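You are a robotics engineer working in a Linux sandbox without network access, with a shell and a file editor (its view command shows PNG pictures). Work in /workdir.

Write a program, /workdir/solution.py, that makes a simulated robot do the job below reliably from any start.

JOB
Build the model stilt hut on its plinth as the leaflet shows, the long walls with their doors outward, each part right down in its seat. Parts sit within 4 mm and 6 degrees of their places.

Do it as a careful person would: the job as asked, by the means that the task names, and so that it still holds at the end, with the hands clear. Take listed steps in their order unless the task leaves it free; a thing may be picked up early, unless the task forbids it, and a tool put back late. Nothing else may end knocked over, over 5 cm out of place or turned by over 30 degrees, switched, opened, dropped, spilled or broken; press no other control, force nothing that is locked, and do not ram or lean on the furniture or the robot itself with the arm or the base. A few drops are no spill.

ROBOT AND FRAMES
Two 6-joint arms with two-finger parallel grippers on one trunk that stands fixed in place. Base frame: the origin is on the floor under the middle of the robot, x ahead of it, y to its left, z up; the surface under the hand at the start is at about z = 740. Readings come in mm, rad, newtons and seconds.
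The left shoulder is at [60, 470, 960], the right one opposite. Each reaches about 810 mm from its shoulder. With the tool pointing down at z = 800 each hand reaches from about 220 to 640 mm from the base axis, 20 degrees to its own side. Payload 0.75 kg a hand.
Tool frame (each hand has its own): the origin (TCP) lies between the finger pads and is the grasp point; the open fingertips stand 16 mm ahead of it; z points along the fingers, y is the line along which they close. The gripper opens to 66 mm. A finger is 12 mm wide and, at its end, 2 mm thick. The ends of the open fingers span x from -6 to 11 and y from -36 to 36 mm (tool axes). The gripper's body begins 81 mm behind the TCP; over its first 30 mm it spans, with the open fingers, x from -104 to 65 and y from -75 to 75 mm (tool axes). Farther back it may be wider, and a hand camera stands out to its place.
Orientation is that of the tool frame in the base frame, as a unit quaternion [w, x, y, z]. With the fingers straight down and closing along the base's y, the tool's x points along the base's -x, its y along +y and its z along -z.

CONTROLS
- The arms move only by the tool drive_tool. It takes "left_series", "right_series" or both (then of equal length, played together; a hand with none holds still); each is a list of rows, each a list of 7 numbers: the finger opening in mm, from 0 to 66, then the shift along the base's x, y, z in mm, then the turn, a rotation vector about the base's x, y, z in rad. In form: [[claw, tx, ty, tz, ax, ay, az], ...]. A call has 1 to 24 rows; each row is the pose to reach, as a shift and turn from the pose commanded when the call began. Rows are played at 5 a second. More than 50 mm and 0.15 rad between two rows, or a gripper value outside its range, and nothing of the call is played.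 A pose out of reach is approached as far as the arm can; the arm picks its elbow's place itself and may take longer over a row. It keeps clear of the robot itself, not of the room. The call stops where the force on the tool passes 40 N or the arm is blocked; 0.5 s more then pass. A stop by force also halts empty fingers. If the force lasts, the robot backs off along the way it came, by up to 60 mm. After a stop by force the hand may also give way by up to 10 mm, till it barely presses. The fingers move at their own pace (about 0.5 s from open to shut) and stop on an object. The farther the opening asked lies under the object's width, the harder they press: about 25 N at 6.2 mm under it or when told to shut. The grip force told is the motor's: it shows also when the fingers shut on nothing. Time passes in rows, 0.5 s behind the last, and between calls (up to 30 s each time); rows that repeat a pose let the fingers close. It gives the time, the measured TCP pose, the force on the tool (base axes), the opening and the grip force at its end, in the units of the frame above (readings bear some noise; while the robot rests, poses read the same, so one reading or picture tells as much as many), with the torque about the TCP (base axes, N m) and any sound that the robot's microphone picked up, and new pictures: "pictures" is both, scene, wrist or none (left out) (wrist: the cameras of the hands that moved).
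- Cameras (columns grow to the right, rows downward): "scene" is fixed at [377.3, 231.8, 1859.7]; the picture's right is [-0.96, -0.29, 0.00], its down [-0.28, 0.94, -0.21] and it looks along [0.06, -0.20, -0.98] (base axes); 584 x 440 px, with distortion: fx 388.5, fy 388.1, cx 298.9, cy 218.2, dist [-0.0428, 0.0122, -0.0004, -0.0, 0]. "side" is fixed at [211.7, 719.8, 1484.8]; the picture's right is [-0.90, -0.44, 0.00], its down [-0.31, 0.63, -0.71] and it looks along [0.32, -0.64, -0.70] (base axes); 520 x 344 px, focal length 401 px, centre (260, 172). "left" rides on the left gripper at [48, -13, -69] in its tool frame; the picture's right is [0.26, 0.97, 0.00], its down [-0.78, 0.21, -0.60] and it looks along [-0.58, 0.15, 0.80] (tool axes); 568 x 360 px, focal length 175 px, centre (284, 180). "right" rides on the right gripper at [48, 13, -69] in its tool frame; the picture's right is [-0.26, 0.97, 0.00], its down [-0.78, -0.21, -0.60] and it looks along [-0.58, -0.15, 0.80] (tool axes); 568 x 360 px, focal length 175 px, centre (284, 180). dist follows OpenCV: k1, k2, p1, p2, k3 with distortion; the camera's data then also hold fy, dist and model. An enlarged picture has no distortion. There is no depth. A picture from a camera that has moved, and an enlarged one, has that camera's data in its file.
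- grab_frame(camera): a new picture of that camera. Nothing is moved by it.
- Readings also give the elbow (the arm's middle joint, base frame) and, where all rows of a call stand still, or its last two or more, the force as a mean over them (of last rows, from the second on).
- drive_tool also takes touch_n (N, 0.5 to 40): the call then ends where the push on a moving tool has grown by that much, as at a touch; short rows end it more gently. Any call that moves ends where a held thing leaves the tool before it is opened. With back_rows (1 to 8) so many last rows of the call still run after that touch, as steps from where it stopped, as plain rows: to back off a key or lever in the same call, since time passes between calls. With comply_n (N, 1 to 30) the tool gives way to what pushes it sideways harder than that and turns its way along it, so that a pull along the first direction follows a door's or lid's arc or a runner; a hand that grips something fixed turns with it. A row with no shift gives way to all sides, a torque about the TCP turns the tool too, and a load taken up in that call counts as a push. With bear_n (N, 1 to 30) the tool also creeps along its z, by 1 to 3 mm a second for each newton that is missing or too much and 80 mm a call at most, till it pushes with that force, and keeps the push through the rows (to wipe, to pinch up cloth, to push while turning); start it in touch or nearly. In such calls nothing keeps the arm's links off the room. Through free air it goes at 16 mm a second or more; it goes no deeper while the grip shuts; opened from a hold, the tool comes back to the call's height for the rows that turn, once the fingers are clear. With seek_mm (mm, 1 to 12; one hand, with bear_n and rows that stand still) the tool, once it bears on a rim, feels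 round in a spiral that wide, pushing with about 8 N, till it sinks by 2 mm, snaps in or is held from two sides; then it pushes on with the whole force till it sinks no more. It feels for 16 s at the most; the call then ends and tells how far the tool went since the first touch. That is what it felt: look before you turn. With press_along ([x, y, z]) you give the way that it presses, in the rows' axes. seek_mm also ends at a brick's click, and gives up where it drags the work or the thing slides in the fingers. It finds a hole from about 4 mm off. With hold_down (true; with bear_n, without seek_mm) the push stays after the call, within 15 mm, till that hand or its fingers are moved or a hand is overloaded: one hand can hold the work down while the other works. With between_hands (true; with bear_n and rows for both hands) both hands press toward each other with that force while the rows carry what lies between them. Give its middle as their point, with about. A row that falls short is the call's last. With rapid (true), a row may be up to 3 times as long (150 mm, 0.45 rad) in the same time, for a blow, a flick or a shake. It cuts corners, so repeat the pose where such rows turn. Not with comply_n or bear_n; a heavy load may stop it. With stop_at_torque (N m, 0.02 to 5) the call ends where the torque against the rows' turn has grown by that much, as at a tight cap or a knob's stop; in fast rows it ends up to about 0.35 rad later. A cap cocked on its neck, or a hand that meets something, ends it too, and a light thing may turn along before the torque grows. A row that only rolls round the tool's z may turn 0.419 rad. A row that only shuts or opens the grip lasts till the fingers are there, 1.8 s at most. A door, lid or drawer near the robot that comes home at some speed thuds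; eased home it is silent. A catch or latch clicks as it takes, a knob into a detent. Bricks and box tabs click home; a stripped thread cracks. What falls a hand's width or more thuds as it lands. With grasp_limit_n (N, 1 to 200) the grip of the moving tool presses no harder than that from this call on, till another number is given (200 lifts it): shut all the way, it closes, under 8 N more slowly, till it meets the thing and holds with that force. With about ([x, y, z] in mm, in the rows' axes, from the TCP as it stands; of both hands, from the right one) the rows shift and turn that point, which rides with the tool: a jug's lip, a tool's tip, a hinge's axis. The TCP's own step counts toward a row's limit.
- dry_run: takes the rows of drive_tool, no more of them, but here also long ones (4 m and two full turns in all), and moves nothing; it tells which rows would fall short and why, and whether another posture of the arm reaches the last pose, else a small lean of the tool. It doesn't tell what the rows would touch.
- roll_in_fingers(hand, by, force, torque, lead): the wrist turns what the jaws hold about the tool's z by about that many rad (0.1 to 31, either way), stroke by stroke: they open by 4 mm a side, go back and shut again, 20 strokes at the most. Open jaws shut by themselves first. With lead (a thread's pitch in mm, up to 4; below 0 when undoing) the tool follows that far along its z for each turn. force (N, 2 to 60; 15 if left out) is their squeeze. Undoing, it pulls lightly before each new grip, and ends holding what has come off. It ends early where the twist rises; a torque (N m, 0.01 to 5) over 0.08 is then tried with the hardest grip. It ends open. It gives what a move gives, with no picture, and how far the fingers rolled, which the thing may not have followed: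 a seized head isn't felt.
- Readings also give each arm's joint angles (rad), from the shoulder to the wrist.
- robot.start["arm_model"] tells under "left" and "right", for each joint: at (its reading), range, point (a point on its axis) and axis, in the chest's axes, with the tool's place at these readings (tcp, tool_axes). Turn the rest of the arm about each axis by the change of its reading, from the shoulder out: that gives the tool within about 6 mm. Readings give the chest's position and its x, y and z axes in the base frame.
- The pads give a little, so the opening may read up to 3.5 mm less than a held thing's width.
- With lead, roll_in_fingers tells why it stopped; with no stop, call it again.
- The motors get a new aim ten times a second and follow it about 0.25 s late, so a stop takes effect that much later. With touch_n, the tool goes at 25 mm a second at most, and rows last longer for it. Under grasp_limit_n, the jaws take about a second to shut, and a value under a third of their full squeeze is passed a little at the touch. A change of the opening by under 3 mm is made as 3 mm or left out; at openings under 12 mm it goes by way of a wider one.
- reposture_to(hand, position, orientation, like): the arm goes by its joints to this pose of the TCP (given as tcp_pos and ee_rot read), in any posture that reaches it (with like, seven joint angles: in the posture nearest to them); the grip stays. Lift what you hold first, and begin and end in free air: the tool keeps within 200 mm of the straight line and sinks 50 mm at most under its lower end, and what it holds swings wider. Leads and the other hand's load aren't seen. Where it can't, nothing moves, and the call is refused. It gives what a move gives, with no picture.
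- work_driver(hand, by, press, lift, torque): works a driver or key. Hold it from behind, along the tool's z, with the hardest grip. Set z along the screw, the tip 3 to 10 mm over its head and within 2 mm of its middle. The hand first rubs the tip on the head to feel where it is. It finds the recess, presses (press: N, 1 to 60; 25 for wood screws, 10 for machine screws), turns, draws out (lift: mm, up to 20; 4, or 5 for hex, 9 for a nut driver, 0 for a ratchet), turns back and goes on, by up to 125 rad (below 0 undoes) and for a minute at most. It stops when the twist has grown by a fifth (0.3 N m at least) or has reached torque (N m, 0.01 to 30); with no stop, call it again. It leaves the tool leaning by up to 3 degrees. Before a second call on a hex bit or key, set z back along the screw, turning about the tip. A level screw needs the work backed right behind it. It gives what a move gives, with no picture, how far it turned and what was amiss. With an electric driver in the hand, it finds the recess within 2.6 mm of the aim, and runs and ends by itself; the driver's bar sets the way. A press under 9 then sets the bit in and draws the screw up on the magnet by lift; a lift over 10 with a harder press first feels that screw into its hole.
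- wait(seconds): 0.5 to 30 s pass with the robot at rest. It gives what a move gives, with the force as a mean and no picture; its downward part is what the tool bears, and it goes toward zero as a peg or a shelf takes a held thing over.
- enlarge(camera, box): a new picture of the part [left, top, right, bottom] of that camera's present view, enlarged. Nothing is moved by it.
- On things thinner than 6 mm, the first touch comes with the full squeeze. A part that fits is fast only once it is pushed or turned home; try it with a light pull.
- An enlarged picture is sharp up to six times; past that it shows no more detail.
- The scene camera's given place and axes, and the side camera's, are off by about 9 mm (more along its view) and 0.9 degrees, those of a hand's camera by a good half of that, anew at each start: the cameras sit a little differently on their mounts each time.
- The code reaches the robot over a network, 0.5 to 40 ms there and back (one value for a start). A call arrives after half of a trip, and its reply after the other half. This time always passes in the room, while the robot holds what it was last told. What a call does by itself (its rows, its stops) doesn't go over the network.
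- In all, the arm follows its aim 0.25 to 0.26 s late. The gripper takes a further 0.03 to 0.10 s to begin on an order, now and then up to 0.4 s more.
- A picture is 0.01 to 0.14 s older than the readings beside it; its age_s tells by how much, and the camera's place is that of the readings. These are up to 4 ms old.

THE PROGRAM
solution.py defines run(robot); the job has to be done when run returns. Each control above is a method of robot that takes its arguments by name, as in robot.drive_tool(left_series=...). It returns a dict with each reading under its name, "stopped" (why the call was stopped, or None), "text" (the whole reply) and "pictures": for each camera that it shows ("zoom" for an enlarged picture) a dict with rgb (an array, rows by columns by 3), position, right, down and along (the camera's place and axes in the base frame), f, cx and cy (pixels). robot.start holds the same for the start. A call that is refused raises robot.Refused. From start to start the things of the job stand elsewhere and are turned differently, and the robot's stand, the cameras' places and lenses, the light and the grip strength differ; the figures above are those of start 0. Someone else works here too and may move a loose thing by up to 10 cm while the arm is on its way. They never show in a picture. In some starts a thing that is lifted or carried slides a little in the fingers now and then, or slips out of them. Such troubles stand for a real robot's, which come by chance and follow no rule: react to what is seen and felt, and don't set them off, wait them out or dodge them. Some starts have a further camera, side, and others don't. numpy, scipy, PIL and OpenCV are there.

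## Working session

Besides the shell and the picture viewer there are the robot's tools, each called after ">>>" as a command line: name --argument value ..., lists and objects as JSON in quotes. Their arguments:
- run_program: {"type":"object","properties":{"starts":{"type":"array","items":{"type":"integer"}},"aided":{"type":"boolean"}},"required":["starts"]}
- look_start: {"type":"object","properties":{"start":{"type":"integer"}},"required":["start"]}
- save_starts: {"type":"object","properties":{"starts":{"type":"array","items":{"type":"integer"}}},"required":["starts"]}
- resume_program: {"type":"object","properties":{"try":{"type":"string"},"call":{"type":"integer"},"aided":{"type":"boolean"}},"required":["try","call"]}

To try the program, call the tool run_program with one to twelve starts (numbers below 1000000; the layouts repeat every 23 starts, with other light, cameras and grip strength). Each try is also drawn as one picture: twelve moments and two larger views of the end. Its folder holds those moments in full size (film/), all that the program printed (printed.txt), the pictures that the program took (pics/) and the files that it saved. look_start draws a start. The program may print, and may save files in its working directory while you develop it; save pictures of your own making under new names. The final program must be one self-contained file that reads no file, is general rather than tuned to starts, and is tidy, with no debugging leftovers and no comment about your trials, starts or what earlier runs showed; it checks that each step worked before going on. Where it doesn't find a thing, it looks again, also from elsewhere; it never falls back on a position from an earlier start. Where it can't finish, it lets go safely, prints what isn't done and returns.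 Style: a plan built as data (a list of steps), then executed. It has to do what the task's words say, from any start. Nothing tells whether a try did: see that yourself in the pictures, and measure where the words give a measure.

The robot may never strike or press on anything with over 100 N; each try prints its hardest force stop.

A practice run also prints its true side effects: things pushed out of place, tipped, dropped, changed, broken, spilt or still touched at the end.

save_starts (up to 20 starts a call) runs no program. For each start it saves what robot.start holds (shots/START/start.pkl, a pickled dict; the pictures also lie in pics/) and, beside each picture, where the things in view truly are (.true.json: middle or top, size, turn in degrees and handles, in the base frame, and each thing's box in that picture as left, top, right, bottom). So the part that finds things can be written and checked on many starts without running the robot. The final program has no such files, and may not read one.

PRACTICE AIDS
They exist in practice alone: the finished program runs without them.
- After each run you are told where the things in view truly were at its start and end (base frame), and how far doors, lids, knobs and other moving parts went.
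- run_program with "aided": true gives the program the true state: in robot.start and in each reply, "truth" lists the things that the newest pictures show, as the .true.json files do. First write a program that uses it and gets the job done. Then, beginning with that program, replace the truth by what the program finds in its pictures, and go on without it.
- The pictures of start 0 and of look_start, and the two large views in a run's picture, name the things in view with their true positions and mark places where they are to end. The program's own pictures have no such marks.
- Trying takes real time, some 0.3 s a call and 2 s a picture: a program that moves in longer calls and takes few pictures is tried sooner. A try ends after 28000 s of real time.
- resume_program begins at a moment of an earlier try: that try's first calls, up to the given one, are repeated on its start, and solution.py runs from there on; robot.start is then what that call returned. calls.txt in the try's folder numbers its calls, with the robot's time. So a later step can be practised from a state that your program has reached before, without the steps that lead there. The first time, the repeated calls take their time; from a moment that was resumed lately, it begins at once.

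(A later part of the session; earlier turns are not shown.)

```bash
cd /workdir; cat dev/m11_build.py
```

```text
from m10_choose import *
# ---------------------------------------------------------------- the job

TOUR = [((380, 300, 960), -30, 0, 0), ((420, 120, 950), -45, 25, 80), ((470, 200, 960), 0, 30, -100),
        ((400, 60, 950), -80, 30, 0), ((450, 250, 950), -20, 20, 160)]
SEARCH = [((480, 260, 960), 0, 0, 0), ((480, 260, 960), -90, 0, 0), ((400, 330, 960), 90, 0, 0), ((330, 230, 1000), -40, 0, 180),
          ((470, 60, 1000), -60, 25, 90)]
TALLEST = TABLE_Z + 125
UNWEDGED = 2.2  # how much higher a fingertip stays over the gap between two parts, lest it sticks in it


class Builder:
    def __init__(self, robot):
        self.site = Site(robot)
        self.hands = [Hand(self.site, name) for name in ("left", "right")]
        self.planner, self.stages = Planner(self.site, self.hands), leaflet_stages()
        self.seats, self.hauled = [seat for stage in self.stages for seat in stage], np.eye(4)
        self.laid = self.vain_searches = 0

    def use(self, hand):
        for other in self.hands:
            if other is not hand:
                other.park()
        return hand

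    @property
    def loose(self):
        return [part for part in self.site.named(*KIT) if part.parent is not self.site.plinth]

    # ---- finding out where things are

    def survey(self):
        for hand in self.hands:
            hand.repost(hand.joints(hand.parking))
        self.site.things.clear()
        self.site.first_survey()
        return True

    def calibrate(self, hand):
        self.use(hand).travel(hand.aimed((400, 330, 1000), -20, 0, 0))
        sightings = 0
        for opening in (30, WIDEST):
            hand.set_opening(opening)
            self.site.sight_fingers(hand)
        for view in TOUR:
            hand.travel(hand.aimed(*view))
            sightings += self.site.sight_room(hand)
        return sightings >= 3

    def go_to_see(self, part):
        """Takes a hand to where its camera has a good and new view of a part; tells which, if any."""
        def worth(option):
            hand, tool = option
            camera = Frame(tool @ hand.camera.local)
            shown = Outline(Shot(self.site.lenses[hand.name], camera), [part], self.site.things).weight.sum()
            return shown * min(norm(camera.world[:3, 3] - hand.camera.world[:3, 3]), 70)

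        top = np.r_[part.middle[:2], max(part.corners[:, 2].max() + 30, TALLEST)]
        hand, tool = max(self.planner.pointings(top, (0, 40, 90, 150), 50, 10), key=worth, default=(None, None))
        if hand:
            self.use(hand).travel(tool, 50)
        return hand

    def examine(self):
        """Takes a close look at the doubtful parts and forgets those that aren't there."""
        for part in [part for part in self.loose if not part.sure]:
            hand = self.go_to_see(part)
            note("== examine", part.name, part.world[:3, 3])  # dev
            if hand and not hand.behold(part, part.middle, 5.0):
                note("  refuted")  # dev
                self.site.forget(part)
                self.site.refuted.append(part)

    def take_stock(self):
        """Brings the map up to date: from above and then, for what that doesn't show, with the hands' cameras."""
        site = self.site
        self.use(None)
        tints = site.panorama("scene", site.scene)
        site.follow_plinth(tints)
        site.check(tints)
        site.suspects = [thing for thing in site.suspects if thing.parent is site.plinth]
        for _ in range(3):
            site.complete(tints)
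            refuted = len(site.refuted)
            self.examine()
            if len(site.refuted) == refuted:
                break
        for hand, view in itertools.product(self.hands, SEARCH) if self.vain_searches < 3 else ():
            if not site.whole:
                tool = hand.aimed(*view)
                self.use(hand).travel(lifted(hand, tool, max(hand.intrusion(hand.relief(), tool[None], 12, WIDEST)[0] + 30, 0)), WIDEST)
                note("== search", hand.name, view)  # dev
                if site.sight_room(hand):
                    site.complete(site.panorama(hand.name, Frame(hand.camera.world)), hand.fingers)
                    self.examine()
        site.refuted.clear()
        self.vain_searches = 0 if site.whole else self.vain_searches + 1

    def empty_hands(self):
        for hand in self.hands:
            hand.set_squeeze(FIRM)
            hand.relax()
            if hand.held:
                hand.feel_down(self.planner.refuge(hand))
            elif hand.opening < hand.width - 2:
                hand.set_opening(hand.width + 8)

    def regroup(self):
        self.empty_hands()
        self.take_stock()

    def find_parts(self):
        self.take_stock()
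        return True

    # ---- moving the plinth

    @property
    def origin(self):
        """Where the plinth would stand had the robot not moved it."""
        return self.site.plinth.world @ inverse(self.hauled)

    def clearances(self, rooms, but=()):
        """Carries that take loose parts out of these rooms."""
        parts = [part for part in self.loose if part.parent is None and part not in but and any(common_area(part, room) for room in rooms)]
        parts.sort(key=lambda part: min(norm(part.middle - room.middle) for room in rooms))
        return (self.planner.aside(part, rooms) for part in parts)

    def drag(self, haul):
        hand, thing, (point, shift), plinth = self.use(haul.hand), haul.part, haul.place, self.site.plinth
        note("== HAUL", hand.name, "cost", haul.cost, "tilt", lean_of(-haul.grasp) / DEG, point, shift, plinth.world[:3, 3], yaw_of(plinth.world) / DEG)  # dev
        hand.close_on(thing, haul.grasp, haul.width, 7.0 if thing is plinth else overlap(thing, thing.world @ haul.grasp))
        origin, before, grip_at = self.origin, plinth.world, hand.hand.world[:3, 3]
        try:
            hand.haul(shift)
        finally:
            plinth.local = dragged(before, point, (hand.hand.world[:3, 3] - grip_at) * (1, 1, 0))
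            self.hauled = inverse(origin) @ plinth.world
        hand.let_go(thing)
        self.take_stock()
        self.hauled = inverse(origin) @ plinth.world
        note("  hauled", gap_between(self.origin, plinth.world) * [1, 1, 1, 57, 57, 57])  # dev

    def draw_plinth_near(self):
        haul = self.planner.nearer(self.origin, self.in_order(self.stages))
        if np.isinf(haul.cost):
            return True
        carries = list(self.clearances(self.planner.swept(*haul.place)))
        if not carries:
            self.drag(haul)
        elif np.isfinite(cheapest(carries).cost):
            self.make(cheapest(carries))
        else:
            raise Trouble("there is no room to draw the plinth nearer")
        return False

    def lay_ready(self):
        """Moves a part early if the hut would later be in the way of taking it or passing it on; tells whether none is left."""
        for seat, parts, things, cost in self.planner.awkward_seats(self.in_order(self.stages))[:4 * (self.laid < 5)]:
            at_once, by_plinth = (cheapest(carries) for carries in zip(*(self.planner.ready(seat, part, things) for part in parts)))
            note("== ready", seat.label, cost, at_once.cost, by_plinth.cost)  # dev
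            if min(at_once.cost, by_plinth.cost + RELAY_COST) < cost - 1:
                self.laid += 1
                if at_once.cost > by_plinth.cost + RELAY_COST:
                    self.make(by_plinth)
                    at_once = self.planner.ready(seat, by_plinth.part, things)[0]
                if np.isfinite(at_once.cost):
                    self.make(at_once)
                return False
        return True

    def return_plinth(self):
        if in_place(self.origin, self.site.plinth.world, 0.94):
            return True
        haul = self.planner.homeward(self.origin, self.seats[-1].part)
        if np.isinf(haul.cost):
            raise Trouble("the plinth can't be taken back")
        self.drag(haul)
        return False

    # ---- seating parts

    def guided(self, seat, variant):
        """A seat's place, shifted and turned as the parts that guide it are seen to stand."""
        if not seat.guides:
            return self.site.plinth.world @ variant
        given = np.array([(x, y, variant[2, 3] + seat.depth) for _, (x, y) in seat.guides])
        seen = np.array([apply(guide.part.local @ inverse(guide.part.home), point) for (guide, _), point in zip(seat.guides, given)])
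        turn = rot_z(math.asin(np.cross(unit(given[1] - given[0]), unit(seen[1] - seen[0]))[2]))
        return self.site.plinth.world @ pose((seen.mean(0) - turn @ given.mean(0)) * (1, 1, 0), turn) @ variant

    def insert(self, hand, seat, variant):
        """Sinks the held part into its seat, as deep as the fingers have room for, and lets go once it is seen to be in."""
        part, opening = hand.held, Opening(seat)
        feet = np.array([apply(inverse(variant), (x, y, variant[2, 3])) for _, (x, y) in seat.guides] or [(0, 0, 0)])
        mouth = lambda: raised(self.guided(seat, variant), seat.depth)
        for _ in range(5):
            hand.bring(mouth())
            tool = hand.holding(self.guided(seat, variant))[None]
            (cost,), (lift,) = rate_tools(hand, hand.relief(), tool, np.array([hand.width + 5]), seat.depth + 8, seat.spare, 0.4)
            if np.isinf(cost):
                raise Trouble(f"there is no room to seat the {seat.label} as it is held")
            lift = min(lift + UNWEDGED, seat.spare) if lift > 2 else lift
            hand.align(mouth, feet, 0.8)
            hand.set_squeeze(SOFT if seat.tippy else FIRM)
            place, stop = self.guided(seat, variant), opening.inside if seat.tippy else lift
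            felt = hand.peck(place, feet, opening)
            if felt < opening.inside + 1.5 and not seat.tippy:
                felt = hand.sink(raised(place @ pose(opening.likeliest()), lift), feet, 1.5 * (lift == 0)) + lift
            hand.check_hold((0.3, 0.5), (2, 4))
            seen = apply(inverse(self.guided(seat, variant)) @ part.world, feet)
            note("  rests", felt, "seen", (seen - feet).round(1).tolist(), "lift", lift)  # dev
            if max(felt, seen[:, 2].max()) < max(stop + 2, 0.45 * seat.depth):
                break
            hand.rise(seat.depth - felt + 10)
            hand.set_squeeze(FIRM)
        else:
            raise Trouble(f"the {seat.label} doesn't go in")
        if stop > lift:
            hand.sink(raised(place @ pose(opening.likeliest()), lift + 0.5), feet, 0.0, seat.push)
        hand.release()
        part.parent, part.local, part.home, seat.part = self.site.plinth, variant, variant, part
        self.settle(hand, seat)

    def burdens(self, seat):
        """The filled seats whose parts are guided by this one's or lie over it."""
        return [other for other in self.seats if other.part and (
            seat in dict(other.guides) or other.place[2, 3] > seat.place[2, 3] and common_area(seat.part, other.part) > 400)]

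    def unseat(self, seat):
        """Takes the part of a seat, and those on it, for loose ones again."""
        while self.burdens(seat):
            self.unseat(self.burdens(seat)[0])
        seat.part.attach(None)
        seat.part.sure, seat.part = False, None

    def judge(self, hand, seat):
        """Looks at a seated part: how far it is off sideways and how far it stands proud, as shares of what may be."""
        part = seat.part
        part.local = part.home
        support = hand.look(part.middle, part, spread(0.7, 0.7, 1, 1), spread(1, 1.5, 6, 4), spread(5, 8, 8, 10))
        off = abs(twist_between(part.home, part.local)) / (2.2, 2.2, 1.8, 3 * DEG, 3 * DEG, 3 * DEG)
        off[5] *= part.name != "stilt"
        note("  seated", support, twist_between(part.home, part.local) * [1, 1, 1, 57, 57, 57])  # dev
        return (off[[0, 1, 5]].max(), off[2:5].max()) if support > 0.45 else (np.inf, np.inf)

    def settle(self, hand, seat):
        """Makes sure, from a second side if in doubt, that a part is right down in its seat; presses it home or takes it for loose."""
        part = seat.part
        for leniency, second in ((1.0, False), (1.2, True), (1.4, False), (1.6, True)):
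            if second:
                hand = self.go_to_see(part) or hand
            sideways, proud = self.judge(hand, seat)
            if max(sideways, proud) < leniency:
                return
            if leniency == 1.2 and sideways < 1.6 and not seat.tippy:
                top = apply(part.world, (0, 0, seat.top))
                for hand, tool in self.planner.pointings(top + 5 * UP, (0,), 0, 20)[:1]:
                    self.use(hand).press(part, inverse(part.world) @ raised(tool, -5))
        self.unseat(seat)
        raise Trouble(f"the {seat.label} isn't right in its seat")

    def follow_up(self):
        """Sees to the things that a look has found amiss."""
        site = self.site
        if any(thing.parent is not site.plinth for thing in site.suspects if thing in site.things):
            note("== suspects", [thing.name for thing in site.suspects])  # dev
            self.take_stock()
        for seat in self.seats[::-1]:
            if seat.part in site.suspects and not self.burdens(seat):
                note("== suspect", seat.label)  # dev
                hand = self.go_to_see(seat.part)
                if hand:
                    self.settle(hand, seat)
        site.suspects.clear()

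    def in_order(self, stages):
        """The empty seats of these steps of the leaflet, the farther ones of each first."""
        return [seat for stage in stages for seat in sorted(stage, key=lambda seat: -(self.site.plinth.world @ seat.place)[0, 3]) if not seat.part]

    def next_carry(self):
        """The carry that best furthers the leaflet's first unfinished step; what lies on other things goes first."""
        planner, loose = self.planner, self.loose
        seats = next(seats for stage in self.stages if (seats := self.in_order([stage])))
        fitting = lambda seat, parts: [part for part in parts if part.name == seat.kind]
        litter = [part for part in loose if part.parent is None and part.corners[:, 2].min() > TABLE_Z + 8
                  or common_area(part, self.site.plinth) > 150]
        litter.sort(key=lambda part: -part.middle[2])
        wanted = [part for seat in seats for part in fitting(seat, loose)]
        hemmed = [part for part in wanted if not planner.takes(part, STANDING, self.hands[0].relief(part), False)]
        around = lambda parts: [Body("room", CLEARING, upright(*part.middle[:2], TABLE_Z)) for part in parts]
        options = itertools.chain(
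            (planner.toward(seat, litter) for seat in seats if len(litter) == 1 and fitting(seat, litter)),
            (planner.aside(part) for part in litter),
            (planner.toward(seat, fitting(seat, loose)) for seat in seats),
            self.clearances(around(hemmed), wanted), self.clearances([HANDOVER] + around(wanted), wanted))
        return next((carry for carry in options if np.isfinite(carry.cost)), NO_CARRY)

    def make(self, carry):
        hand = self.use(carry.hand)
        note("==", carry.seat.label if carry.seat else "RELAY " + carry.part.name, hand.name, "cost", carry.cost, "tilt", lean_of(-carry.grasp) / DEG, "at", carry.grasp[:3, 3], "" if np.allclose(carry.grasp, carry.entry) else "LEANED", "t", max(h.reply["t"] for h in self.hands))  # dev
        hand.pick(carry.part, carry.grasp, carry.entry, carry.width)
        if carry.seat:
            self.insert(hand, carry.seat, carry.place)
        else:
            hand.put_down(carry.place)

    def build(self, count):
        """Makes one carry toward having so many parts in their seats; tells whether they are."""
        seated = lambda: sum(seat.part is not None for seat in self.seats) >= count
        if not seated():
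            carry = self.next_carry()
            if carry.hand:
                self.make(carry)
            elif self.draw_plinth_near():
                raise Trouble(f"no part can be brought to the place of the {self.in_order(self.stages)[0].label}")
        self.follow_up()
        return seated()

    def inspect(self):
        """Looks once more at all that lies on top; tells whether the hut is whole."""
        if not self.build(len(self.seats)):
            return False
        for seat in self.seats:
            if not self.burdens(seat):
                hand = self.go_to_see(seat.part)
                note("== inspect", seat.label)  # dev
                if hand:
                    self.settle(hand, seat)
        return True

    def finish(self):
        self.empty_hands()
        self.use(None)
        return True


Step = collections.namedtuple("Step", "title act arguments")


def make_plan(builder):
    """The steps of the job; each one's act tells whether it is done, and is repeated till it is."""
    plan = [Step("look over the table", builder.survey, ())]
    plan += [Step(f"find out where the {hand.name} hand truly is", builder.calibrate, (hand,)) for hand in builder.hands]
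    plan += [Step("find all the parts", builder.find_parts, ()), Step("draw the plinth within reach", builder.draw_plinth_near, ()),
             Step("lay awkward parts ready", builder.lay_ready, ())]
    plan += [Step(f"seat part {i + 1} ({seat.kind})", builder.build, (i + 1,)) for i, seat in enumerate(builder.seats)]
    return plan + [Step("put the plinth back", builder.return_plinth, ()), Step("inspect the hut", builder.inspect, ()),
                   Step("take the hands clear", builder.finish, ())]


def carry_out(builder, step):
    """Repeats a step till it is done, regrouping after any trouble; tells whether it got done."""
    troubles, shaken = 0, False
    for _ in range(30):
        try:
            if shaken:
                builder.regroup()
            shaken, builder.planner.whim = False, 0.3 * troubles
            if step.act(*step.arguments):
                return True
        except (Trouble, builder.site.robot.Refused) as trouble:
            print(f"{step.title}: {trouble}")
            note("TROUBLE", trouble)  # dev
            troubles, shaken = troubles + 1, bool(builder.site.named("plinth"))
            if troubles > 8:
                break
    return False


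def run(robot):
    builder = Builder(robot)
    plan = make_plan(builder)
    for i, step in enumerate(plan):
        if not carry_out(builder, step):
            carry_out(builder, plan[-1])
            print("Not done:", "; ".join(left.title for left in plan[i:-1] or plan[-1:]))
            return
    print("The hut is built.")
```

```bash
cd /workdir; cat dev/m7_site.py; cat dev/t51.py
```

```text
from m6_arm import *
from tracing import note, show  # dev
# ---------------------------------------------------------------- what stands where


class Trouble(Exception):
    """Things aren't as they should be; the step has to begin again."""


def planar(body, shift, turn, rise=0.05, lean=0.05):
    """Covariance, in a body's own axes, of sliding and turning on a level surface."""
    axes = np.kron(np.eye(2), body.world[:3, :3])
    return axes.T @ spread(shift, turn, rise, lean) @ axes


def footprint(body):
    return cv2.convexHull(body.corners[:, :2].astype(np.float32))


def common_area(a, b):
    return cv2.intersectConvexConvex(footprint(a), footprint(b))[0]


class Site:
    """The table and the things on it, as the cameras show them."""

    def __init__(self, robot):
        self.robot, self.lenses = robot, robot.start["pictures"]
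        self.scene = Frame(camera_pose(self.lenses["scene"]))
        self.table = Body("table", SHAPES["table"], upright(570, 0, TABLE_Z))
        self.things, self.refuted, self.suspects = [], [], []

    def named(self, *kinds):
        return [thing for thing in self.things if thing.name in kinds]

    @property
    def plinth(self):
        return self.named("plinth")[0]

    def enlarge(self, camera, middle, zoom):
        size = np.array(self.lenses[camera]["rgb"].shape[1::-1])
        part = np.rint(size / zoom).astype(int)
        corner = np.clip(np.rint(middle - part / 2).astype(int), 0, size - part)
        return self.robot.enlarge(camera=camera, box=[*corner.tolist(), *(corner + part).tolist()])["pictures"]["zoom"]

    def panorama(self, camera, frame):
        """The tints of a sharp picture of as much of the table as a camera has in view."""
        whole = self.robot.grab_frame(camera=camera)["pictures"][camera]
        shot, distance = Shot(whole, frame), 1.1 * (frame.world[2, 3] - TABLE_Z)
        zoom = float(np.clip(distance / shot.f, 2, 3.5))
        area = [(x, y, 0) for x in range(-340, 341, 20) for y in range(-700, 701, 20)]
        wanted = shot.project(apply(self.table.world, area + [(x, y, 260) for x in (200, 280) for y in range(-300, 301, 20)]))
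        pitch = 0.9 * shot.size / zoom
        wanted = wanted[shot.holds(wanted, 0.05 * shot.size * (frame is not self.scene))]
        cells = np.unique((wanted - wanted.min(0)) // pitch, axis=0)
        tiles = [self.enlarge(camera, wanted.min(0) + (cell + 0.5) * pitch, zoom) for cell in cells]
        return Tints(Shot(stitch(whole, tiles), frame), distance)

    def spots(self, pitch, anywhere):
        """Points all over the table before the leaflet; if anywhere, also on the things that stand there."""
        spots = apply(self.table.world, [(x, y, 0) for x in range(-296, 297, pitch) for y in range(-600, 601, pitch)])
        for leaflet in self.named("leaflet"):
            x, y, _ = apply(inverse(leaflet.world), spots).T
            spots = spots[(x < 0) | (abs(y) > leaflet.shape.high[1])]
        if not anywhere:
            return spots
        relief = Relief([thing for thing in self.things if thing.name != "leaflet"])
        levels = [np.c_[spots[:, :2], relief.heights(spots, margin)] for margin in (0, 14)]
        return np.vstack([levels[0], levels[1][levels[1][:, 2] > levels[0][:, 2] + 8]])

    def rate(self, tints, body):
        """Fits a body to the picture and tells how well its edges and colours agree, up to 2."""
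        others = [thing for thing in self.things if thing is not body] + [self.table]
        doubt = planar(body, 4, 6) if body.parent is None else spread(0.5, 0.1, 0.05, 2)
        fit = Fit([(tints.shot, [body])], {body: doubt}, others).search((3.0,), 300, 150).settle((6, 3))
        stamp = Stamp(tints.shot, body, others)
        return (fit.support(body)[0] + float(stamp.scores(tints, stamp.anchor[None])[0])) * min(1.0, 0.3 + stamp.in_view)

    def lacking(self, kind):
        return KIT.get(kind, 1) - len(self.named(kind))

    def find(self, tints, kind, anyhow=False, hidden_by=()):
        """Adds the missing things of a kind that the picture shows standing on the table or, if anyhow, resting in any way."""
        while self.lacking(kind):
            tints.cover(self.things + list(hidden_by), self.table)
            rests = RESTS[kind] if anyhow else [STANDING]
            spots = self.spots(8 if kind == "plinth" else 4, anyhow)
            places = likely_poses(tints, kind, rests, spots, 3 + 2 * len(rests) + 3 * self.lacking(kind))
            if kind == "flag":
                places += [place @ upright(0, 0, 0, turn * DEG) for place in places[:1] for turn in range(15, 360, 15) if place[2, 2] > 0.99]
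            if not self.adopt(tints, kind, [Body(kind, SHAPES[kind], place) for place in places], 0.85):
                return

    def find_in_rack(self, tints):
        for rack in self.named("rack") if self.lacking("stilt") else ():
            tints.cover([], self.table)
            self.adopt(tints, "stilt", [Body("stilt", SHAPES["stilt"], pose((46 * i, 0, RACK_FLOOR)), rack) for i in range(-2, 3)], 0.7)

    def adopt(self, tints, kind, hopefuls, least):
        """Takes the best rated of some bodies for real, as many as are missing; tells whether it took any."""
        rated = sorted(((self.rate(tints, body), body) for body in hopefuls), key=lambda item: -item[0])
        note(kind, [(round(r, 2), *b.world[:3, 3].round().astype(int).tolist(), round(lean_of(b.world) / DEG)) for r, b in rated[:self.lacking(kind) + 2]])  # dev
        before = len(self.things)
        for rating, body in rated:
            if rating > max(least, 0.7 * rated[0][0]) and self.lacking(kind) and not self.clashes(body):
                self.things.append(body)
                body.sure = rating > least + 0.45
                body.rating = rating  # dev
        return len(self.things) > before

    def clashes(self, body):
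        """Whether a body would be where another one is, or where a closer look has shown none."""
        bottom = body.corners[:, 2].min()
        rivals = [other for other in self.things if not body.rides_on(other) and other.corners[:, 2].max() > bottom + 12]
        overlaps = (common_area(body, other) / cv2.contourArea(footprint(body)) for other in rivals)
        return (max(overlaps, default=0) > (0.15 if bottom < TABLE_Z + 10 else 0.6)
                or any(other.name == body.name and abs(other.corners - body.corners).max() < 5 for other in self.refuted))

    def forget(self, body):
        self.things = [thing for thing in self.things if not thing.rides_on(body)]

    def follow_plinth(self, tints):
        """Finds the plinth again, with what stands on it, if it has been moved."""
        plinth, given = self.plinth, self.plinth.local
        tints.cover([], self.table)
        best = self.rate(tints, plinth), plinth.local
        for plinth.local in likely_poses(tints, "plinth", [STANDING], self.spots(8, False), 8) if best[0] < 1.4 else ():
            best = max(best, (self.rate(tints, plinth), plinth.local), key=lambda item: item[0])
        note("  plinth", best[0], gap_between(given, best[1]) * [1, 1, 1, 57, 57, 57])  # dev
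        plinth.local = best[1] if norm(best[1][:3, 3] - given[:3, 3]) > 3 else given

    def check(self, tints):
        """Follows the things off the plinth, and forgets those that the picture doesn't bear out."""
        tints.cover([], self.table)
        for thing in [thing for thing in self.things if thing.name != "leaflet" and not thing.rides_on(self.plinth)]:
            given, corners = thing.local, thing.corners
            hidden = Stamp(tints.shot, thing, self.things).in_view < 0.5
            rating = self.rate(tints, thing) + 0.2 * (thing.parent is not None)
            if hidden or abs(thing.corners - corners).max() < 4:
                thing.local = given
            if rating < 0.8 and not hidden:
                note("  gone", thing.name, thing.world[:3, 3], rating)  # dev
                self.forget(thing)
            elif rating < 1.1:
                thing.sure = False

    def complete(self, tints, hidden_by=()):
        """Looks for all that is missing."""
        self.find(tints, "rack", False, hidden_by)
        self.find_in_rack(tints)
        for kind in KIT:
            self.find(tints, kind, True, hidden_by)
        show("review", Fit([(tints.shot, self.things + [self.table])], {}).settle((3,)))  # dev

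    @property
    def whole(self):
        return not any(map(self.lacking, KIT))

    def find_leaflet(self, shot):
        """Tries the stand all along the back of the table and keeps the place where its rim shows best."""
        leaflet = Body("leaflet", SHAPES["leaflet"], self.table.world @ upright(90, 0, 0))
        corners = leaflet.shape.solids[0].corners[[0, 3, 7, 4]]
        rim = np.concatenate([np.linspace(a, b, 40)[2:-2] for a, b in zip(corners, np.roll(corners, -1, 0))]).reshape(4, -1, 3)
        places = [self.table.world @ upright(x, y, 0, yaw * DEG)
                  for x in range(20, 170, 5) for y in range(-250, 251, 6) for yaw in range(-6, 7, 2)]
        pixels = shot.project(np.einsum("nij,skj->nski", np.array(places), np.c_["-1", rim, np.ones((4, 36, 1))])[..., :3])
        across = unit(pixels[:, :, -1:] - pixels[:, :, :1])[..., ::-1] * (1, -1)
        slopes = [look_up(image, pixels.reshape(len(places), -1, 2)).reshape(-1, 4, 36, 3) for image in shot.slope(3.0)[:2]]
        change = np.linalg.norm(slopes[0] * across[..., :1] + slopes[1] * across[..., 1:], axis=-1)
        scores = np.sqrt((change / (change + 0.1)).mean(2) + 0.05).sum(1)
        results = []
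        for i in np.argsort(-scores)[:12]:
            leaflet.local = places[i]
            fit = Fit([(shot, [leaflet])], {leaflet: planar(leaflet, 4, 1)}, self.things + [self.table]).settle((8, 4))
            results.append((fit.support(leaflet)[0] + scores[i], leaflet.local))
        note("leaflet", [(round(float(r), 2), *m[:2, 3].round().tolist()) for r, m in results[:5]])  # dev
        leaflet.local = max(results, key=lambda item: item[0])[1]
        self.things.append(leaflet)

    def level_camera(self, shot):
        """Corrects the scene camera's height and lean by the known sizes of the things, which all stand on the table."""
        things = [thing for thing in self.things if thing.name != "leaflet"]
        free = {thing: planar(thing, 15, 2) for thing in things if thing.parent is None}
        free[self.scene] = planar(self.scene, 0.1, 0.01, 10, 0.7)
        Fit([(shot, things)], free, self.things + [self.table]).settle((6, 3, 3))

    def first_survey(self):
        tints = self.panorama("scene", self.scene)
        self.table.local = tints.table_pose()
        for kind in ("plinth", "rack"):
            self.find(tints, kind)
        if self.lacking("plinth"):
            raise Trouble("the plinth isn't to be seen")
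        self.level_camera(tints.shot)
        self.table.local = tints.table_pose()
        self.find_leaflet(tints.shot)
        self.find_in_rack(tints)
        for kind in KIT:
            if kind != "stilt":
                self.find(tints, kind)
        self.level_camera(tints.shot)
        self.table.local = tints.table_pose()
        show("survey", Fit([(tints.shot, self.things + [self.table])], {}).settle((3,)))  # dev

    def hand_shot(self, arm, target=None, zoom=1.0):
        """A picture from a hand's camera, enlarged round a point if one is given."""
        if target is None:
            return Shot(self.robot.grab_frame(camera=arm.name)["pictures"][arm.name], arm.camera)
        middle = Shot(self.lenses[arm.name], arm.camera).project(target)
        return Shot(self.enlarge(arm.name, middle, zoom), arm.camera)

    def sight_fingers(self, arm):
        """Finds how the camera sits on the hand from the outline of the fingers."""
        shot = self.hand_shot(arm, apply(arm.hand.world, (0, 0, 0)), 2.0)
        free = {arm.camera: arm.truth.doubt(None) + spread(0.3, 0.1)}
        fit = Fit([(shot, arm.fingers)], free, [self.table]).search((12.0, 6.0, 3.0)).settle((8, 4, 3))
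        support = fit.support(*arm.fingers)[0]
        show("fingers", fit)  # dev
        if support > 0.6:
            arm.truth.learn(None, *fit.evidence(arm.camera, spread(0.15, 0.1)))
        arm.update()
        return support > 0.6

    def sight_room(self, arm):
        """Finds where a hand truly is from the things that its camera sees."""
        shot, best = self.hand_shot(arm), (0.0, None)
        things, doubt = [thing for thing in self.things if thing.name != "leaflet"], arm.truth.doubt(arm.q) + spread(1, 0.3)
        given, random = arm.camera.world, np.random.default_rng(1)
        for attempt in range(8):
            shot.frame = Frame(given @ nudge(random.multivariate_normal(np.zeros(6), doubt) * (attempt > 0)))
            fit = Fit([(shot, things)], {shot.frame: doubt}, self.things + arm.fingers + [self.table])
            support, count = fit.search((8.0, 5.0, 3.0)).settle((10, 4, 3)).support(*things)
            if support > best[0] and count > 60:
                best = support, fit.evidence(shot.frame, spread(0.4, 0.08))
            if best[0] > 0.68:
                break
        show("room", fit)  # dev
        note("room", attempt, round(best[0], 2), best[1] and twist_between(given, best[1][0]) * [1, 1, 1, 57, 57, 57])  # dev
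        if best[0] > 0.55:
            arm.truth.learn(arm.q, *best[1])
        arm.update()
        return best[0] > 0.55
"offline survey on recorded pictures: t51.py [-v] runs..."
import sys; sys.path.insert(0,'/workdir/dev')
from m7_site import *
import tracing, glob, json, os, time, m7_site
def pic(f):
    J=json.load(open(f[:-3]+'json')); J['rgb']=cv2.imread(f)[...,::-1].copy(); return J
class Fake:
    def __init__(s,run):
        fs=sorted(glob.glob('runs/%s/pics/*.png'%run),key=lambda f:int(os.path.basename(f).split('_')[0]))
        s.start=dict(pictures={'scene':pic('runs/%s/pics/000_scene.png'%run)})
        k=next(i for i,f in enumerate(fs) if f.endswith('_scene.png') and '/000_' not in f); s.whole=pic(fs[k]); s.tiles=[]
        for f in fs[k+1:]:
            if not f.endswith('zoom.png'): break
            p=pic(f)
            if p['position']!=s.whole['position']: break
            s.tiles.append(p)
    def grab_frame(s,camera): return dict(pictures={camera:s.whole})
    def enlarge(s,camera,box):
        mid=np.array([(box[0]+box[2])/2-s.whole['cx'],(box[1]+box[3])/2-s.whole['cy']])/s.whole['f']
        return dict(pictures=dict(zoom=min(s.tiles,key=lambda t:norm(np.array([292-t['cx'],221-t['cy']])/t['f']-mid))))
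NAMES={'hut plinth':'plinth','dark stilt':'stilt','dark beam':'beam','deck board':'deck','long wall':'wall','white end wall':'end','roof half':'roof','white railing':'railing'}
def truth(run):
    n=int(run.split('start')[1])%23; T=json.load(open(glob.glob('shots/%d/**/*scene.true.json'%n,recursive=True)[0])); T=T['things'] if isinstance(T,dict) else T
    out=[]
    for t in T:
        k=NAMES.get(t['name']) or next((k for k in ('boat','stairs','flag','rack','leaflet') if k in t['name']),None)
        out.append((k or t['name'],np.array(t.get('centre',t.get('middle',[0,0,0]))),t))
    return out
if __name__=='__main__':
    verbose='-v' in sys.argv
    for run in [a for a in sys.argv[1:] if a!='-v']:
        m7_site.note=print if verbose else (lambda *a:None)
        m7_site.show=lambda name,fit: cv2.imwrite('v/s_%s.jpg'%run.split('start')[1],tracing.draw(fit.outlines[0],1)[...,::-1],[1,90])
        t0=time.time(); site=Site(Fake(run))
        try: site.first_survey()
        except Trouble as e: print(run,e); continue
        T=truth(run); pl=next(c for k,c,_ in T if k=='plinth'); off=pl-site.plinth.middle; off[2]=0
        bad=[];weak=[]
        for b in site.named(*KIT):
            d=min([norm((b.middle+off-c)[:2]) for k,c,_ in T if k==b.name],default=-1)
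            if d>22: bad.append('%s %.2f'%(b.name,b.rating))
            elif not b.sure: weak.append('%s %.2f'%(b.name,b.rating))
        lf=site.named('leaflet')[0]; rel=inverse(site.table.world)
        tl=[c for k,c,_ in T if k=='leaflet']
        print(run,'L%d'%(int(run.split('start')[1])%23),'missing',{k:site.lacking(k) for k in KIT if site.lacking(k)},'false',bad,'weak',weak,'table',(site.table.world[:2,3]+off[:2]).round(),round(yaw_of(site.table.world)/DEG,1),'leaf',(rel@lf.world)[:2,3].round(),round(yaw_of(rel@lf.world)/DEG,1),(lf.middle+off-tl[0])[:2].round() if tl else '','%.0fs'%(time.time()-t0),flush=True)
```

```bash
cd /workdir; cat dev/m9_hand.py
```

```text
from m8_plan import *
# ---------------------------------------------------------------- what one hand can do

FIRM, SOFT = 200, 1
DROOP = 16.0


def eased(first, last, rows):
    """So many steps between two sets of joint angles, shorter ones at both ends."""
    steps = np.minimum(np.minimum(np.arange(1, rows + 3), np.arange(rows + 2, 0, -1)), 3)
    return list(first + np.outer(np.cumsum(steps) / steps.sum(), last - first))


def overlap(part, tool):
    """How far the fingertips reach down past the top of a part."""
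    return part.corners[:, 2].max() - placed_fingers(tool[None], [20])[0, :, 2].min()


class Opening:
    """Where a seat's opening may truly be, sideways of where it is seen, given the tries that have missed it."""

    GUESSES = np.array([(x, y, 0) for x in range(-9, 10) for y in range(-9, 10)]) / 3

    def __init__(self, seat):
        self.gates, self.push, self.inside = seat.gates, seat.push, seat.gates[-1][0] - 3.2
        self.odds = (1 + np.square(self.GUESSES).sum(1) / 4) ** -3

    def passes(self, offsets, play):
        return 1 / (1 + np.square((self.GUESSES - offsets[..., None, :])[..., :2] / play).sum(-1) ** 2)

    def likeliest(self):
        return self.GUESSES[(math.prod(self.passes(self.GUESSES, play) for _, play in self.gates) @ self.odds).argmax()]

    def missed(self, offset, height):
        """Takes in that a try at an offset has ended at a height; tells whether one of the gates accounts for that."""
        if height > self.gates[0][0] + 3:
            return False
        for level, play in self.gates:
            through = height < level - 2.2 and level > self.gates[-1][0]
            self.odds *= 0.1 + (self.passes(offset, play) if through else 1 - self.passes(offset, play))
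            if not through:
                return True


class Hand(Arm):
    def __init__(self, site, name):
        super().__init__(site.robot, name)
        self.site, self.held, self.squeeze = site, None, FIRM
        self.parking = self.aimed((80, 250, 1080), -85, 0, 0)

    def aimed(self, position, heading, tilt, roll):
        """A tool pose given for the left hand, in degrees, mirrored for the right one."""
        s = self.side
        return pose(np.multiply(position, (1, s, 1)), rot_z(s * heading * DEG) @ rot_y(math.pi - tilt * DEG) @ rot_z(s * roll * DEG))

    def relief(self, *without):
        return Relief([thing for thing in self.site.things if thing is not self.held and thing not in without] + [PLATFORM])

    def intrusion(self, relief, tools, margin, opening=0.0, droop=1.0):
        """By how much the hand and what it holds, which may slide down by so much, would have to rise to be clear at each pose."""
        need = hand_lift(relief, self, tools, np.full(len(tools), max(self.width, opening)), margin)
        if self.held:
            need = np.maximum(need, relief.lift(placed(tools @ self.held.local, self.held.shape.start), margin, droop))
        return need

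    # ---- moving

    def send(self, commands, **options):
        stopped = super().send(commands, **options)
        if self.held and self.width < 3:
            part, self.held = self.held, None
            self.site.forget(part)
            raise Trouble(f"the {part.name} has slipped out of the fingers")
        return stopped

    def crossing(self, first, last):
        tools = [self.kinematics.forward(q) for q in np.linspace(first, last, 9)]
        gaps = np.array([gap_between(a, b) for a, b in zip(tools, tools[1:])])
        pace = max(np.linalg.norm(gaps[:, :3], axis=1).max() / 42, np.linalg.norm(gaps[:, 3:], axis=1).max() / 0.125)
        return eased(first, last, math.ceil(8 * pace))

    def route(self, goal, opening):
        """Joint angles that lead up, and those that lead across and down to a pose, no higher than it takes to clear everything."""
        relief, ends = self.relief(), (self.hand.world, goal)
        for level in np.arange(min(end[2, 3] for end in ends), 1150, 12):
            rises = [np.linspace(0, h, math.ceil(h / 14) + 1) for h in (max(level - end[2, 3], 0) for end in ends)]
            up, down = (np.array([lifted(self, end, h) for h in rise]) for end, rise in zip(ends, rises))
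            first, last = (np.clip(self.joints(leg), LOWEST, HIGHEST) for leg in (up, down))
            across = self.crossing(first[-1], last[-1])
            tools = np.array([self.truth.tool(q) for q in np.linspace(first[-1], last[-1], 2 * len(across))])
            drawn_in = [tool for tool in down if norm(tool[:2, 3] - goal[:2, 3]) > 2]
            if (self.intrusion(relief, tools, 12, opening, DROOP).max() < -8
                    and (not drawn_in or self.intrusion(relief, np.array(drawn_in), 2, opening).max() < 0)):
                return [*first[1:], *first[1:][-1:]], [*across, *last[1:][-1:], *last[-2::-1]]
        raise Trouble("there is no free way for the hand")

    def travel(self, goal, opening=None):
        """Goes to a pose over all that stands in between; the fingers take a new opening once they are up."""
        opening = self.opening if opening is None else float(np.clip(opening, 0, WIDEST))
        (up, onward), self.bias = self.route(goal, opening), np.eye(4)
        if up and opening != self.opening:
            self.unhindered(self.follow(up))
            up = []
        self.opening = opening
        self.unhindered(self.follow(up + onward, hold=1))
        if self.astray:
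            self.repost(self.commanded)

    def unhindered(self, stopped):
        if stopped:
            raise Trouble(f"the {self.name} hand was stopped on its way")

    def move(self, goal, pace=5.0, learn=True):
        """Moves the tool along a straight line, by so many mm a row."""
        start = self.hand.world
        gap = gap_between(start, goal)
        count = math.ceil(max(norm(gap[:3]) / pace, norm(gap[3:]) / 0.05, 0.1))
        self.unhindered(self.follow([self.joints(blend(start, goal, (i + 1) / count)) for i in range(count)], learn))

    def rise(self, height):
        self.move(lifted(self, self.hand.world, height), learn=False)

    def care(self, points):
        """How much each shift and turn of the tool matters when these points of it have to meet their places."""
        return 1 / np.array([0.4, 0.4, 1.2, 0.7 * DEG, 0.7 * DEG, min(0.8 * DEG, 0.8 / (norm(points[0] - points[-1]) + 1))])

    def miss(self, goal, points):
        return np.linalg.norm((apply(goal, points) - apply(self.hand.world, points))[:, :2], axis=1).max()

    def hover(self, goal, points, within, tries=4):
        """Creeps down to a pose till some points of the tool lie near enough to their places sideways."""
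        while tries > 0:
            above = self.hand.world[2, 3] - goal[2, 3]
            if self.miss(goal, points) < within and -1.5 < above < 1.5:
                return
            self.unhindered(self.creep(raised(goal, 0.45 * above * (above > 5)), points.mean(0), self.care(points)))
            tries -= above < 5 or self.hand.world[2, 3] - goal[2, 3] > 0.85 * above
            note("  hover", self.miss(goal, points), self.hand.world[2, 3] - goal[2, 3])  # dev

    def lower(self, goal, points, past=0.0, push=6.5):
        """Goes down in short steps to a pose or so far past it; tells how far above it the hand has come to rest."""
        above = aim = self.hand.world[2, 3] - goal[2, 3]
        for _ in range(30):
            if above < 0.7 - past or above - aim >= push or aim <= -past - 3.5:
                break
            before, aim = above, max(min(aim, above) - 3.0, min(-past, aim - 1.5))
            stopped = self.creep(raised(goal, aim), points.mean(0), self.care(points) * (1, 1, 2, 1, 1, 1), learn=False)
            above = self.hand.world[2, 3] - goal[2, 3]
            note("  lower", aim, apply(self.hand.world, points.mean(0)) - apply(goal, points.mean(0)), gap_between(goal, self.hand.world)[3:] / DEG, np.array(self.reply[self.name + "_contact_force"]), stopped)  # dev
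            if stopped:
                break
            if above > before + 1:
                aim = above
        return above

    def haul(self, shift):
        """Drags what the fingers hold across the table, leading the soft joints by the pull that it takes."""
        start, way, pull = self.hand.world, unit(shift), 3 * unit(shift)
        for _ in range(int(norm(shift) / 2) + 20):
            done = (self.hand.world[:3, 3] - start[:3, 3]) @ way
            if done > norm(shift) - 1.5 or norm(pull) > 22 or self.width < 3:
                break
            goal = shifted(start, min(done + 4, norm(shift)) * way)
            q = self.joints(goal)
            lead = self.slack.leads(q, np.sign(self.joints(shifted(goal, way)) - q), 0.0)
            self.unhindered(self.send([q + lead + pull @ self.kinematics.jacobian(q)[:3] / STIFFNESS] * 2))
            pull += np.clip(0.25 * (goal[:3, 3] - self.hand.world[:3, 3]), -1, 1)
            note("  haul", done, pull, gap_between(goal, self.hand.world) * [1, 1, 1, 57, 57, 57], self.width, np.array(self.reply[self.name + "_contact_force"]))  # dev
        self.relax()

    def relax(self):
        """Stops pushing on what the hand touches."""
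        self.send([self.q + self.slack.leads(self.q, np.zeros(6), self.commanded - self.q)])

    def set_opening(self, opening):
        self.opening = float(np.clip(opening, 0, WIDEST))
        self.send([self.commanded] * 2)

    def set_squeeze(self, newtons):
        if newtons != self.squeeze:
            self.squeeze = newtons
            self.send([self.commanded] * 4, grasp_limit_n=newtons)

    def park(self):
        if norm(self.hand.world[:3, 3] - self.parking[:3, 3]) > 60:
            self.travel(self.parking)

    # ---- looking

    def look(self, point, sought, *doubts):
        """Corrects the poses of the hand, of the things near a point and, within the first doubt that will do, of the sought one.

        Tells how well the sought one's edges agree, and notes other things whose edges don't."""
        site = self.site
        shots = [site.hand_shot(self), site.hand_shot(self, point, 2.2)]
        known = [thing for thing in site.things if thing.name != "leaflet" and thing is not sought
                 and norm(thing.middle - point) < 170 + thing.shape.radius]
        others, given = site.things + self.fingers + [site.table], {thing: thing.local for thing in known + [sought]}
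        free = {self.hand: spread(1.2, 0.3)}
        for thing in known:
            if thing.parent is None:
                free[thing] = planar(thing, 1.0, 0.3) if thing is site.plinth else planar(thing, 2.0, 2.0)
            elif thing is not self.held:
                thing.local, free[thing] = thing.home, spread(0.5, 0.5, 0.3, 0.6)
        if known:
            Fit([(shots[0], known)], free, others).settle((6,))
        best = (-1.0,)
        for doubt in doubts:
            sought.local = given[sought]
            alone = Fit([(shot, [sought]) for shot in shots], {sought: doubt}, others, 3.0)
            support = alone.search((4.0, 2.0), 400, 200).settle((5, 3)).support(sought)[0]
            note("  alone", support, twist_between(given[sought], sought.local) * [1, 1, 1, 57, 57, 57])  # dev
            if support > best[0] + 0.06:
                best = support, sought.local, doubt
            if support > 0.9:
                break
        sought.local = given[sought]
        fit = Fit([(shot, known + [sought]) for shot in shots], {**free, sought: best[2]}, others)
        sought.local = best[1]
        support = fit.settle((4, 3)).support(sought)[0]
        vote = hue_vote(shots[1], sought, others)
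        support *= vote > -0.65
        show("look", fit)  # dev
        note("  each", [(t.name, t.parent is site.plinth, round(float(s), 2), int(n)) for t in known for s, n in [fit.support(t)] if n > 10 and s < 0.65])  # dev
        amiss = [thing for thing in known for share, count in [fit.support(thing)] if count > 40 and share < 0.35]
        site.suspects += [thing for thing in amiss if thing not in site.suspects]
        for thing in amiss + [sought] * int(support < 0.45):
            thing.local = given[thing]
        seen, sought.doubt = self.hand.local, fit.covariance(sought)
        if fit.support(*known, sought)[0] > 0.55:
            self.truth.learn(self.q, self.camera.world, fit.covariance(self.hand) + spread(0.7, 0.15))
            self.bias = inverse(self.truth.tool(self.q)) @ seen
        self.update()
        note("  look", sought.name, np.array(fit.support(sought)), "vote", vote, "all", np.array(fit.support(*known)), "bias", twist_between(np.eye(4), self.bias) * [1, 1, 1, 57, 57, 57], "sd", np.sqrt(np.diag(fit.covariance(sought))) * [1, 1, 1, 57, 57, 57])  # dev
        return support

    def behold(self, part, point, doubt):
        """Looks at a part that rests somewhere and may be so far off its pose, or askew; tells whether it is there."""
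        level, askew = planar(part, doubt, 1.2 * doubt), planar(part, doubt, 1.2 * doubt, 0.7 * doubt, 1.3 * doubt)
        if part.parent is not None:
            level, askew = spread(0.7, 0.7), spread(0.7, 0.7, 0.3, doubt)
        part.sure = self.look(point, part, level, askew) > 0.55
        part.home = part.local
        return part.sure

    def plain_view(self, tool):
        """A pose near this one in which the held part stands out well against what lies behind it."""
        part, site = self.held, self.site
        tools = np.array([lifted(self, shifted(tool, (x, y, 0)), z) for z in (0, 25) for x in (0, -24, 24) for y in (0, -24, 24)])
        fair = np.isfinite(strain(self, tools)) & (self.intrusion(self.relief(), tools, 7) < 0)
        shot = Shot(site.lenses[self.name], self.camera)
        outline = Outline(shot, [part], self.fingers)
        pixels = np.vstack([outline.pixel + step * outline.across for step in (-7, -3, 3, 7)])
        best = np.inf, tools[0]
        for option in tools[fair] if len(pixels) else ():
            shot.frame = Frame(option @ self.camera.local)
            behind = Hits(shot, [thing for thing in site.things if thing is not part], pixels).material
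            alike = (behind != UNKNOWN) & (abs(PALETTE[behind] - PALETTE[part.shape.solids[0].material]).max(1) < 40)
            best = min(best, (alike.mean() + 0.0005 * norm(option[:3, 3] - tool[:3, 3]), option), key=lambda item: item[0])
        return best[1]

    # ---- taking and putting

    def free_opening(self, relief, tool, width, most):
        """The widest opening up to so much over a width at which the fingers keep clear at a pose."""
        for extra in np.arange(most, 5, -2.0):
            opening = min(width + extra, WIDEST)
            if relief.lift(placed_fingers(tool[None], [opening]), 3, 0.0)[0] < 0:
                return opening
        return min(width + 5, WIDEST)

    def close_on(self, thing, entry, width, over):
        """Comes down from so far above a tool pose, given in a thing's frame, and shuts the fingers on so much of a width."""
        relief, pads = self.relief(thing), PAD_MIDDLE[None]
        opening = self.free_opening(relief, thing.world @ entry, width, 21)
        self.travel(lifted(self, thing.world @ entry, over + 22), opening)
        for doubt, height in ((5.0, over + 6), (1.5, min(over, 7))):
            if not self.behold(thing, apply(thing.world @ entry, PAD_MIDDLE), doubt):
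                raise Trouble(f"the {thing.name} isn't where it was")
            if np.isinf(rate_tools(self, self.relief(thing), (thing.world @ entry)[None], np.array([width + 7]), 20, 2.5, 0.4)[0][0]):
                raise Trouble(f"there is no room to take the {thing.name} this way")
            self.hover(raised(thing.world @ entry, height), pads, 1.5)
        if self.lower(thing.world @ entry, pads) > 3:
            raise Trouble(f"the fingers don't get down to the {thing.name}")
        self.set_opening(0)
        note("  gripped", self.width, width, twist_between(thing.world @ entry, self.hand.world))  # dev
        if not -4.5 < self.width - width < 2.5:
            self.set_opening(opening)
            raise Trouble(f"the fingers don't hold the {thing.name}")

    def pick(self, part, grasp, entry, width):
        self.close_on(part, entry, width, overlap(part, part.world @ entry))
        off = twist_between(part.world @ entry, self.hand.world) * (1, 0, 1, 0, 1, 0)
        self.held, part.parent, part.local = part, self.hand, inverse(grasp @ nudge(off))
        part.doubt = self.play(0.7, 1.5, 0.3, 0.6) * (1 if np.allclose(grasp, entry) else 6)
        part.was = part.local  # dev
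        self.rise(20)

    def play(self, shift, turn, across=0.1, askew=0.2):
        """The covariance of the held part's pose if it slides and turns so much between the pads."""
        sizes = [shift, across, shift, askew * DEG, turn * DEG, askew * DEG]
        return carried(np.diag(np.square(sizes)), inverse(self.held.local) @ pose(PAD_MIDDLE))

    def holding(self, place):
        """The tool pose that puts the held part at a place."""
        return place @ inverse(self.held.local)

    def see_hold(self, *plays):
        """Finds how the part sits in the fingers now, having moved there by any of so many mm and degrees; tells whether it could."""
        part = self.held
        doubts = [part.doubt + self.play(*play) for play in plays]
        seen = self.look(apply(part.world, part.shape.middle * (1, 1, 0.3)), part, *doubts) > 0.45
        note("  in hand", twist_between(part.was, part.local) * [1, 1, 1, 57, 57, 57])  # dev
        return seen

    def check_hold(self, *plays):
        if not self.see_hold(*plays):
            raise Trouble(f"the {self.held.name} doesn't sit in the fingers as it should")
        if self.site.plinth in self.site.suspects:
            raise Trouble("the plinth isn't where it was")

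    def bring(self, place):
        """Carries the held part to over a place and looks how it sits in the fingers."""
        self.travel(self.plain_view(lifted(self, self.holding(place), 16)))
        self.check_hold((0.1, 0.2), (4, 10))

    def align(self, aim, feet, within):
        """Brings these points of the held part just over their places, in the pose that aim tells as the pictures show it."""
        self.move(lifted(self, self.holding(aim()), 12))
        self.hover(self.holding(raised(aim(), 6)), apply(self.held.local, feet), 2 * within, 2)
        self.check_hold((0.05, 0.1, 0.03, 0.05), (3, 6))
        self.hover(self.holding(raised(aim(), 2.2)), apply(self.held.local, feet), within)

    def sink(self, place, feet, past=0.0, push=6.5):
        """Lowers the held part to a place; tells how far above it it has come to rest."""
        return self.lower(self.holding(place), apply(self.held.local, feet), past, push)

    def peck(self, place, feet, opening):
        """Tries the held part on a seat, each time where its opening most likely is; tells how far above the place it ends."""
        part, inside = self.held, opening.inside
        for attempt in range(6):
            aim = place @ pose(opening.likeliest())
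            if attempt:
                self.rise(2.5)
                self.hover(self.holding(raised(aim, max(height + 2.2, inside + 5))), apply(part.local, feet), 0.6, 3)
            height = self.sink(raised(aim, inside), feet, 0.0, opening.push) + inside
            offset = (apply(inverse(place) @ part.world, feet) - feet).mean(0)
            note("  peck", opening.likeliest()[:2], offset, height)  # dev
            if height < inside + 1.5 or not opening.missed(offset, height):
                break
        return height

    def release(self):
        part = self.held
        self.relax()
        self.held = None
        part.attach(None)
        self.let_go(part)

    def let_go(self, part):
        self.set_opening(self.free_opening(self.relief(part), self.hand.world, self.width + 0.5, 17))
        self.set_squeeze(FIRM)
        self.rise(overlap(part, self.hand.world) + 8)

    def put_down(self, place):
        part, middle = self.held, self.held.shape.middle[None]
        self.bring(place)
        self.align(lambda: place, middle, 2.5)
        above = self.sink(place, middle, 1.5)
        note("  rests", above)  # dev
        self.release()
        part.local = place
        if not self.behold(part, part.middle, 3.0):
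            raise Trouble(f"the {part.name} hasn't stayed where it was put")

    def feel_down(self, place):
        """Puts the held part down by touch, where it may not be seen well."""
        part = self.held
        self.travel(lifted(self, self.holding(place), 45))
        self.see_hold((0.5, 1), (4, 10), (10, 25, 1, 3))
        self.move(lifted(self, self.holding(place), 25))
        self.sink(place, part.shape.middle[None], 10.0)
        self.release()
        part.local, part.sure = place, False

    def press(self, part, touch):
        """Pushes a part down to its home with the shut fingertips; touch is their pose in its frame."""
        self.travel(lifted(self, part.world @ touch, 25), 0.0)
        self.look(apply(part.world @ touch, TIP), part, spread(0.7, 0.7, 1, 1))
        self.hover(raised(part.world @ touch, 3), TIP[None], 1.2)
        rise = apply(part.local @ touch, TIP)[2] - apply(part.home @ touch, TIP)[2]
        above = self.lower(raised(part.world @ touch, -rise), TIP[None], 1.0, 5.5)
        note("  pressed", rise, above)  # dev
        self.rise(20)
        self.set_opening(30)
```

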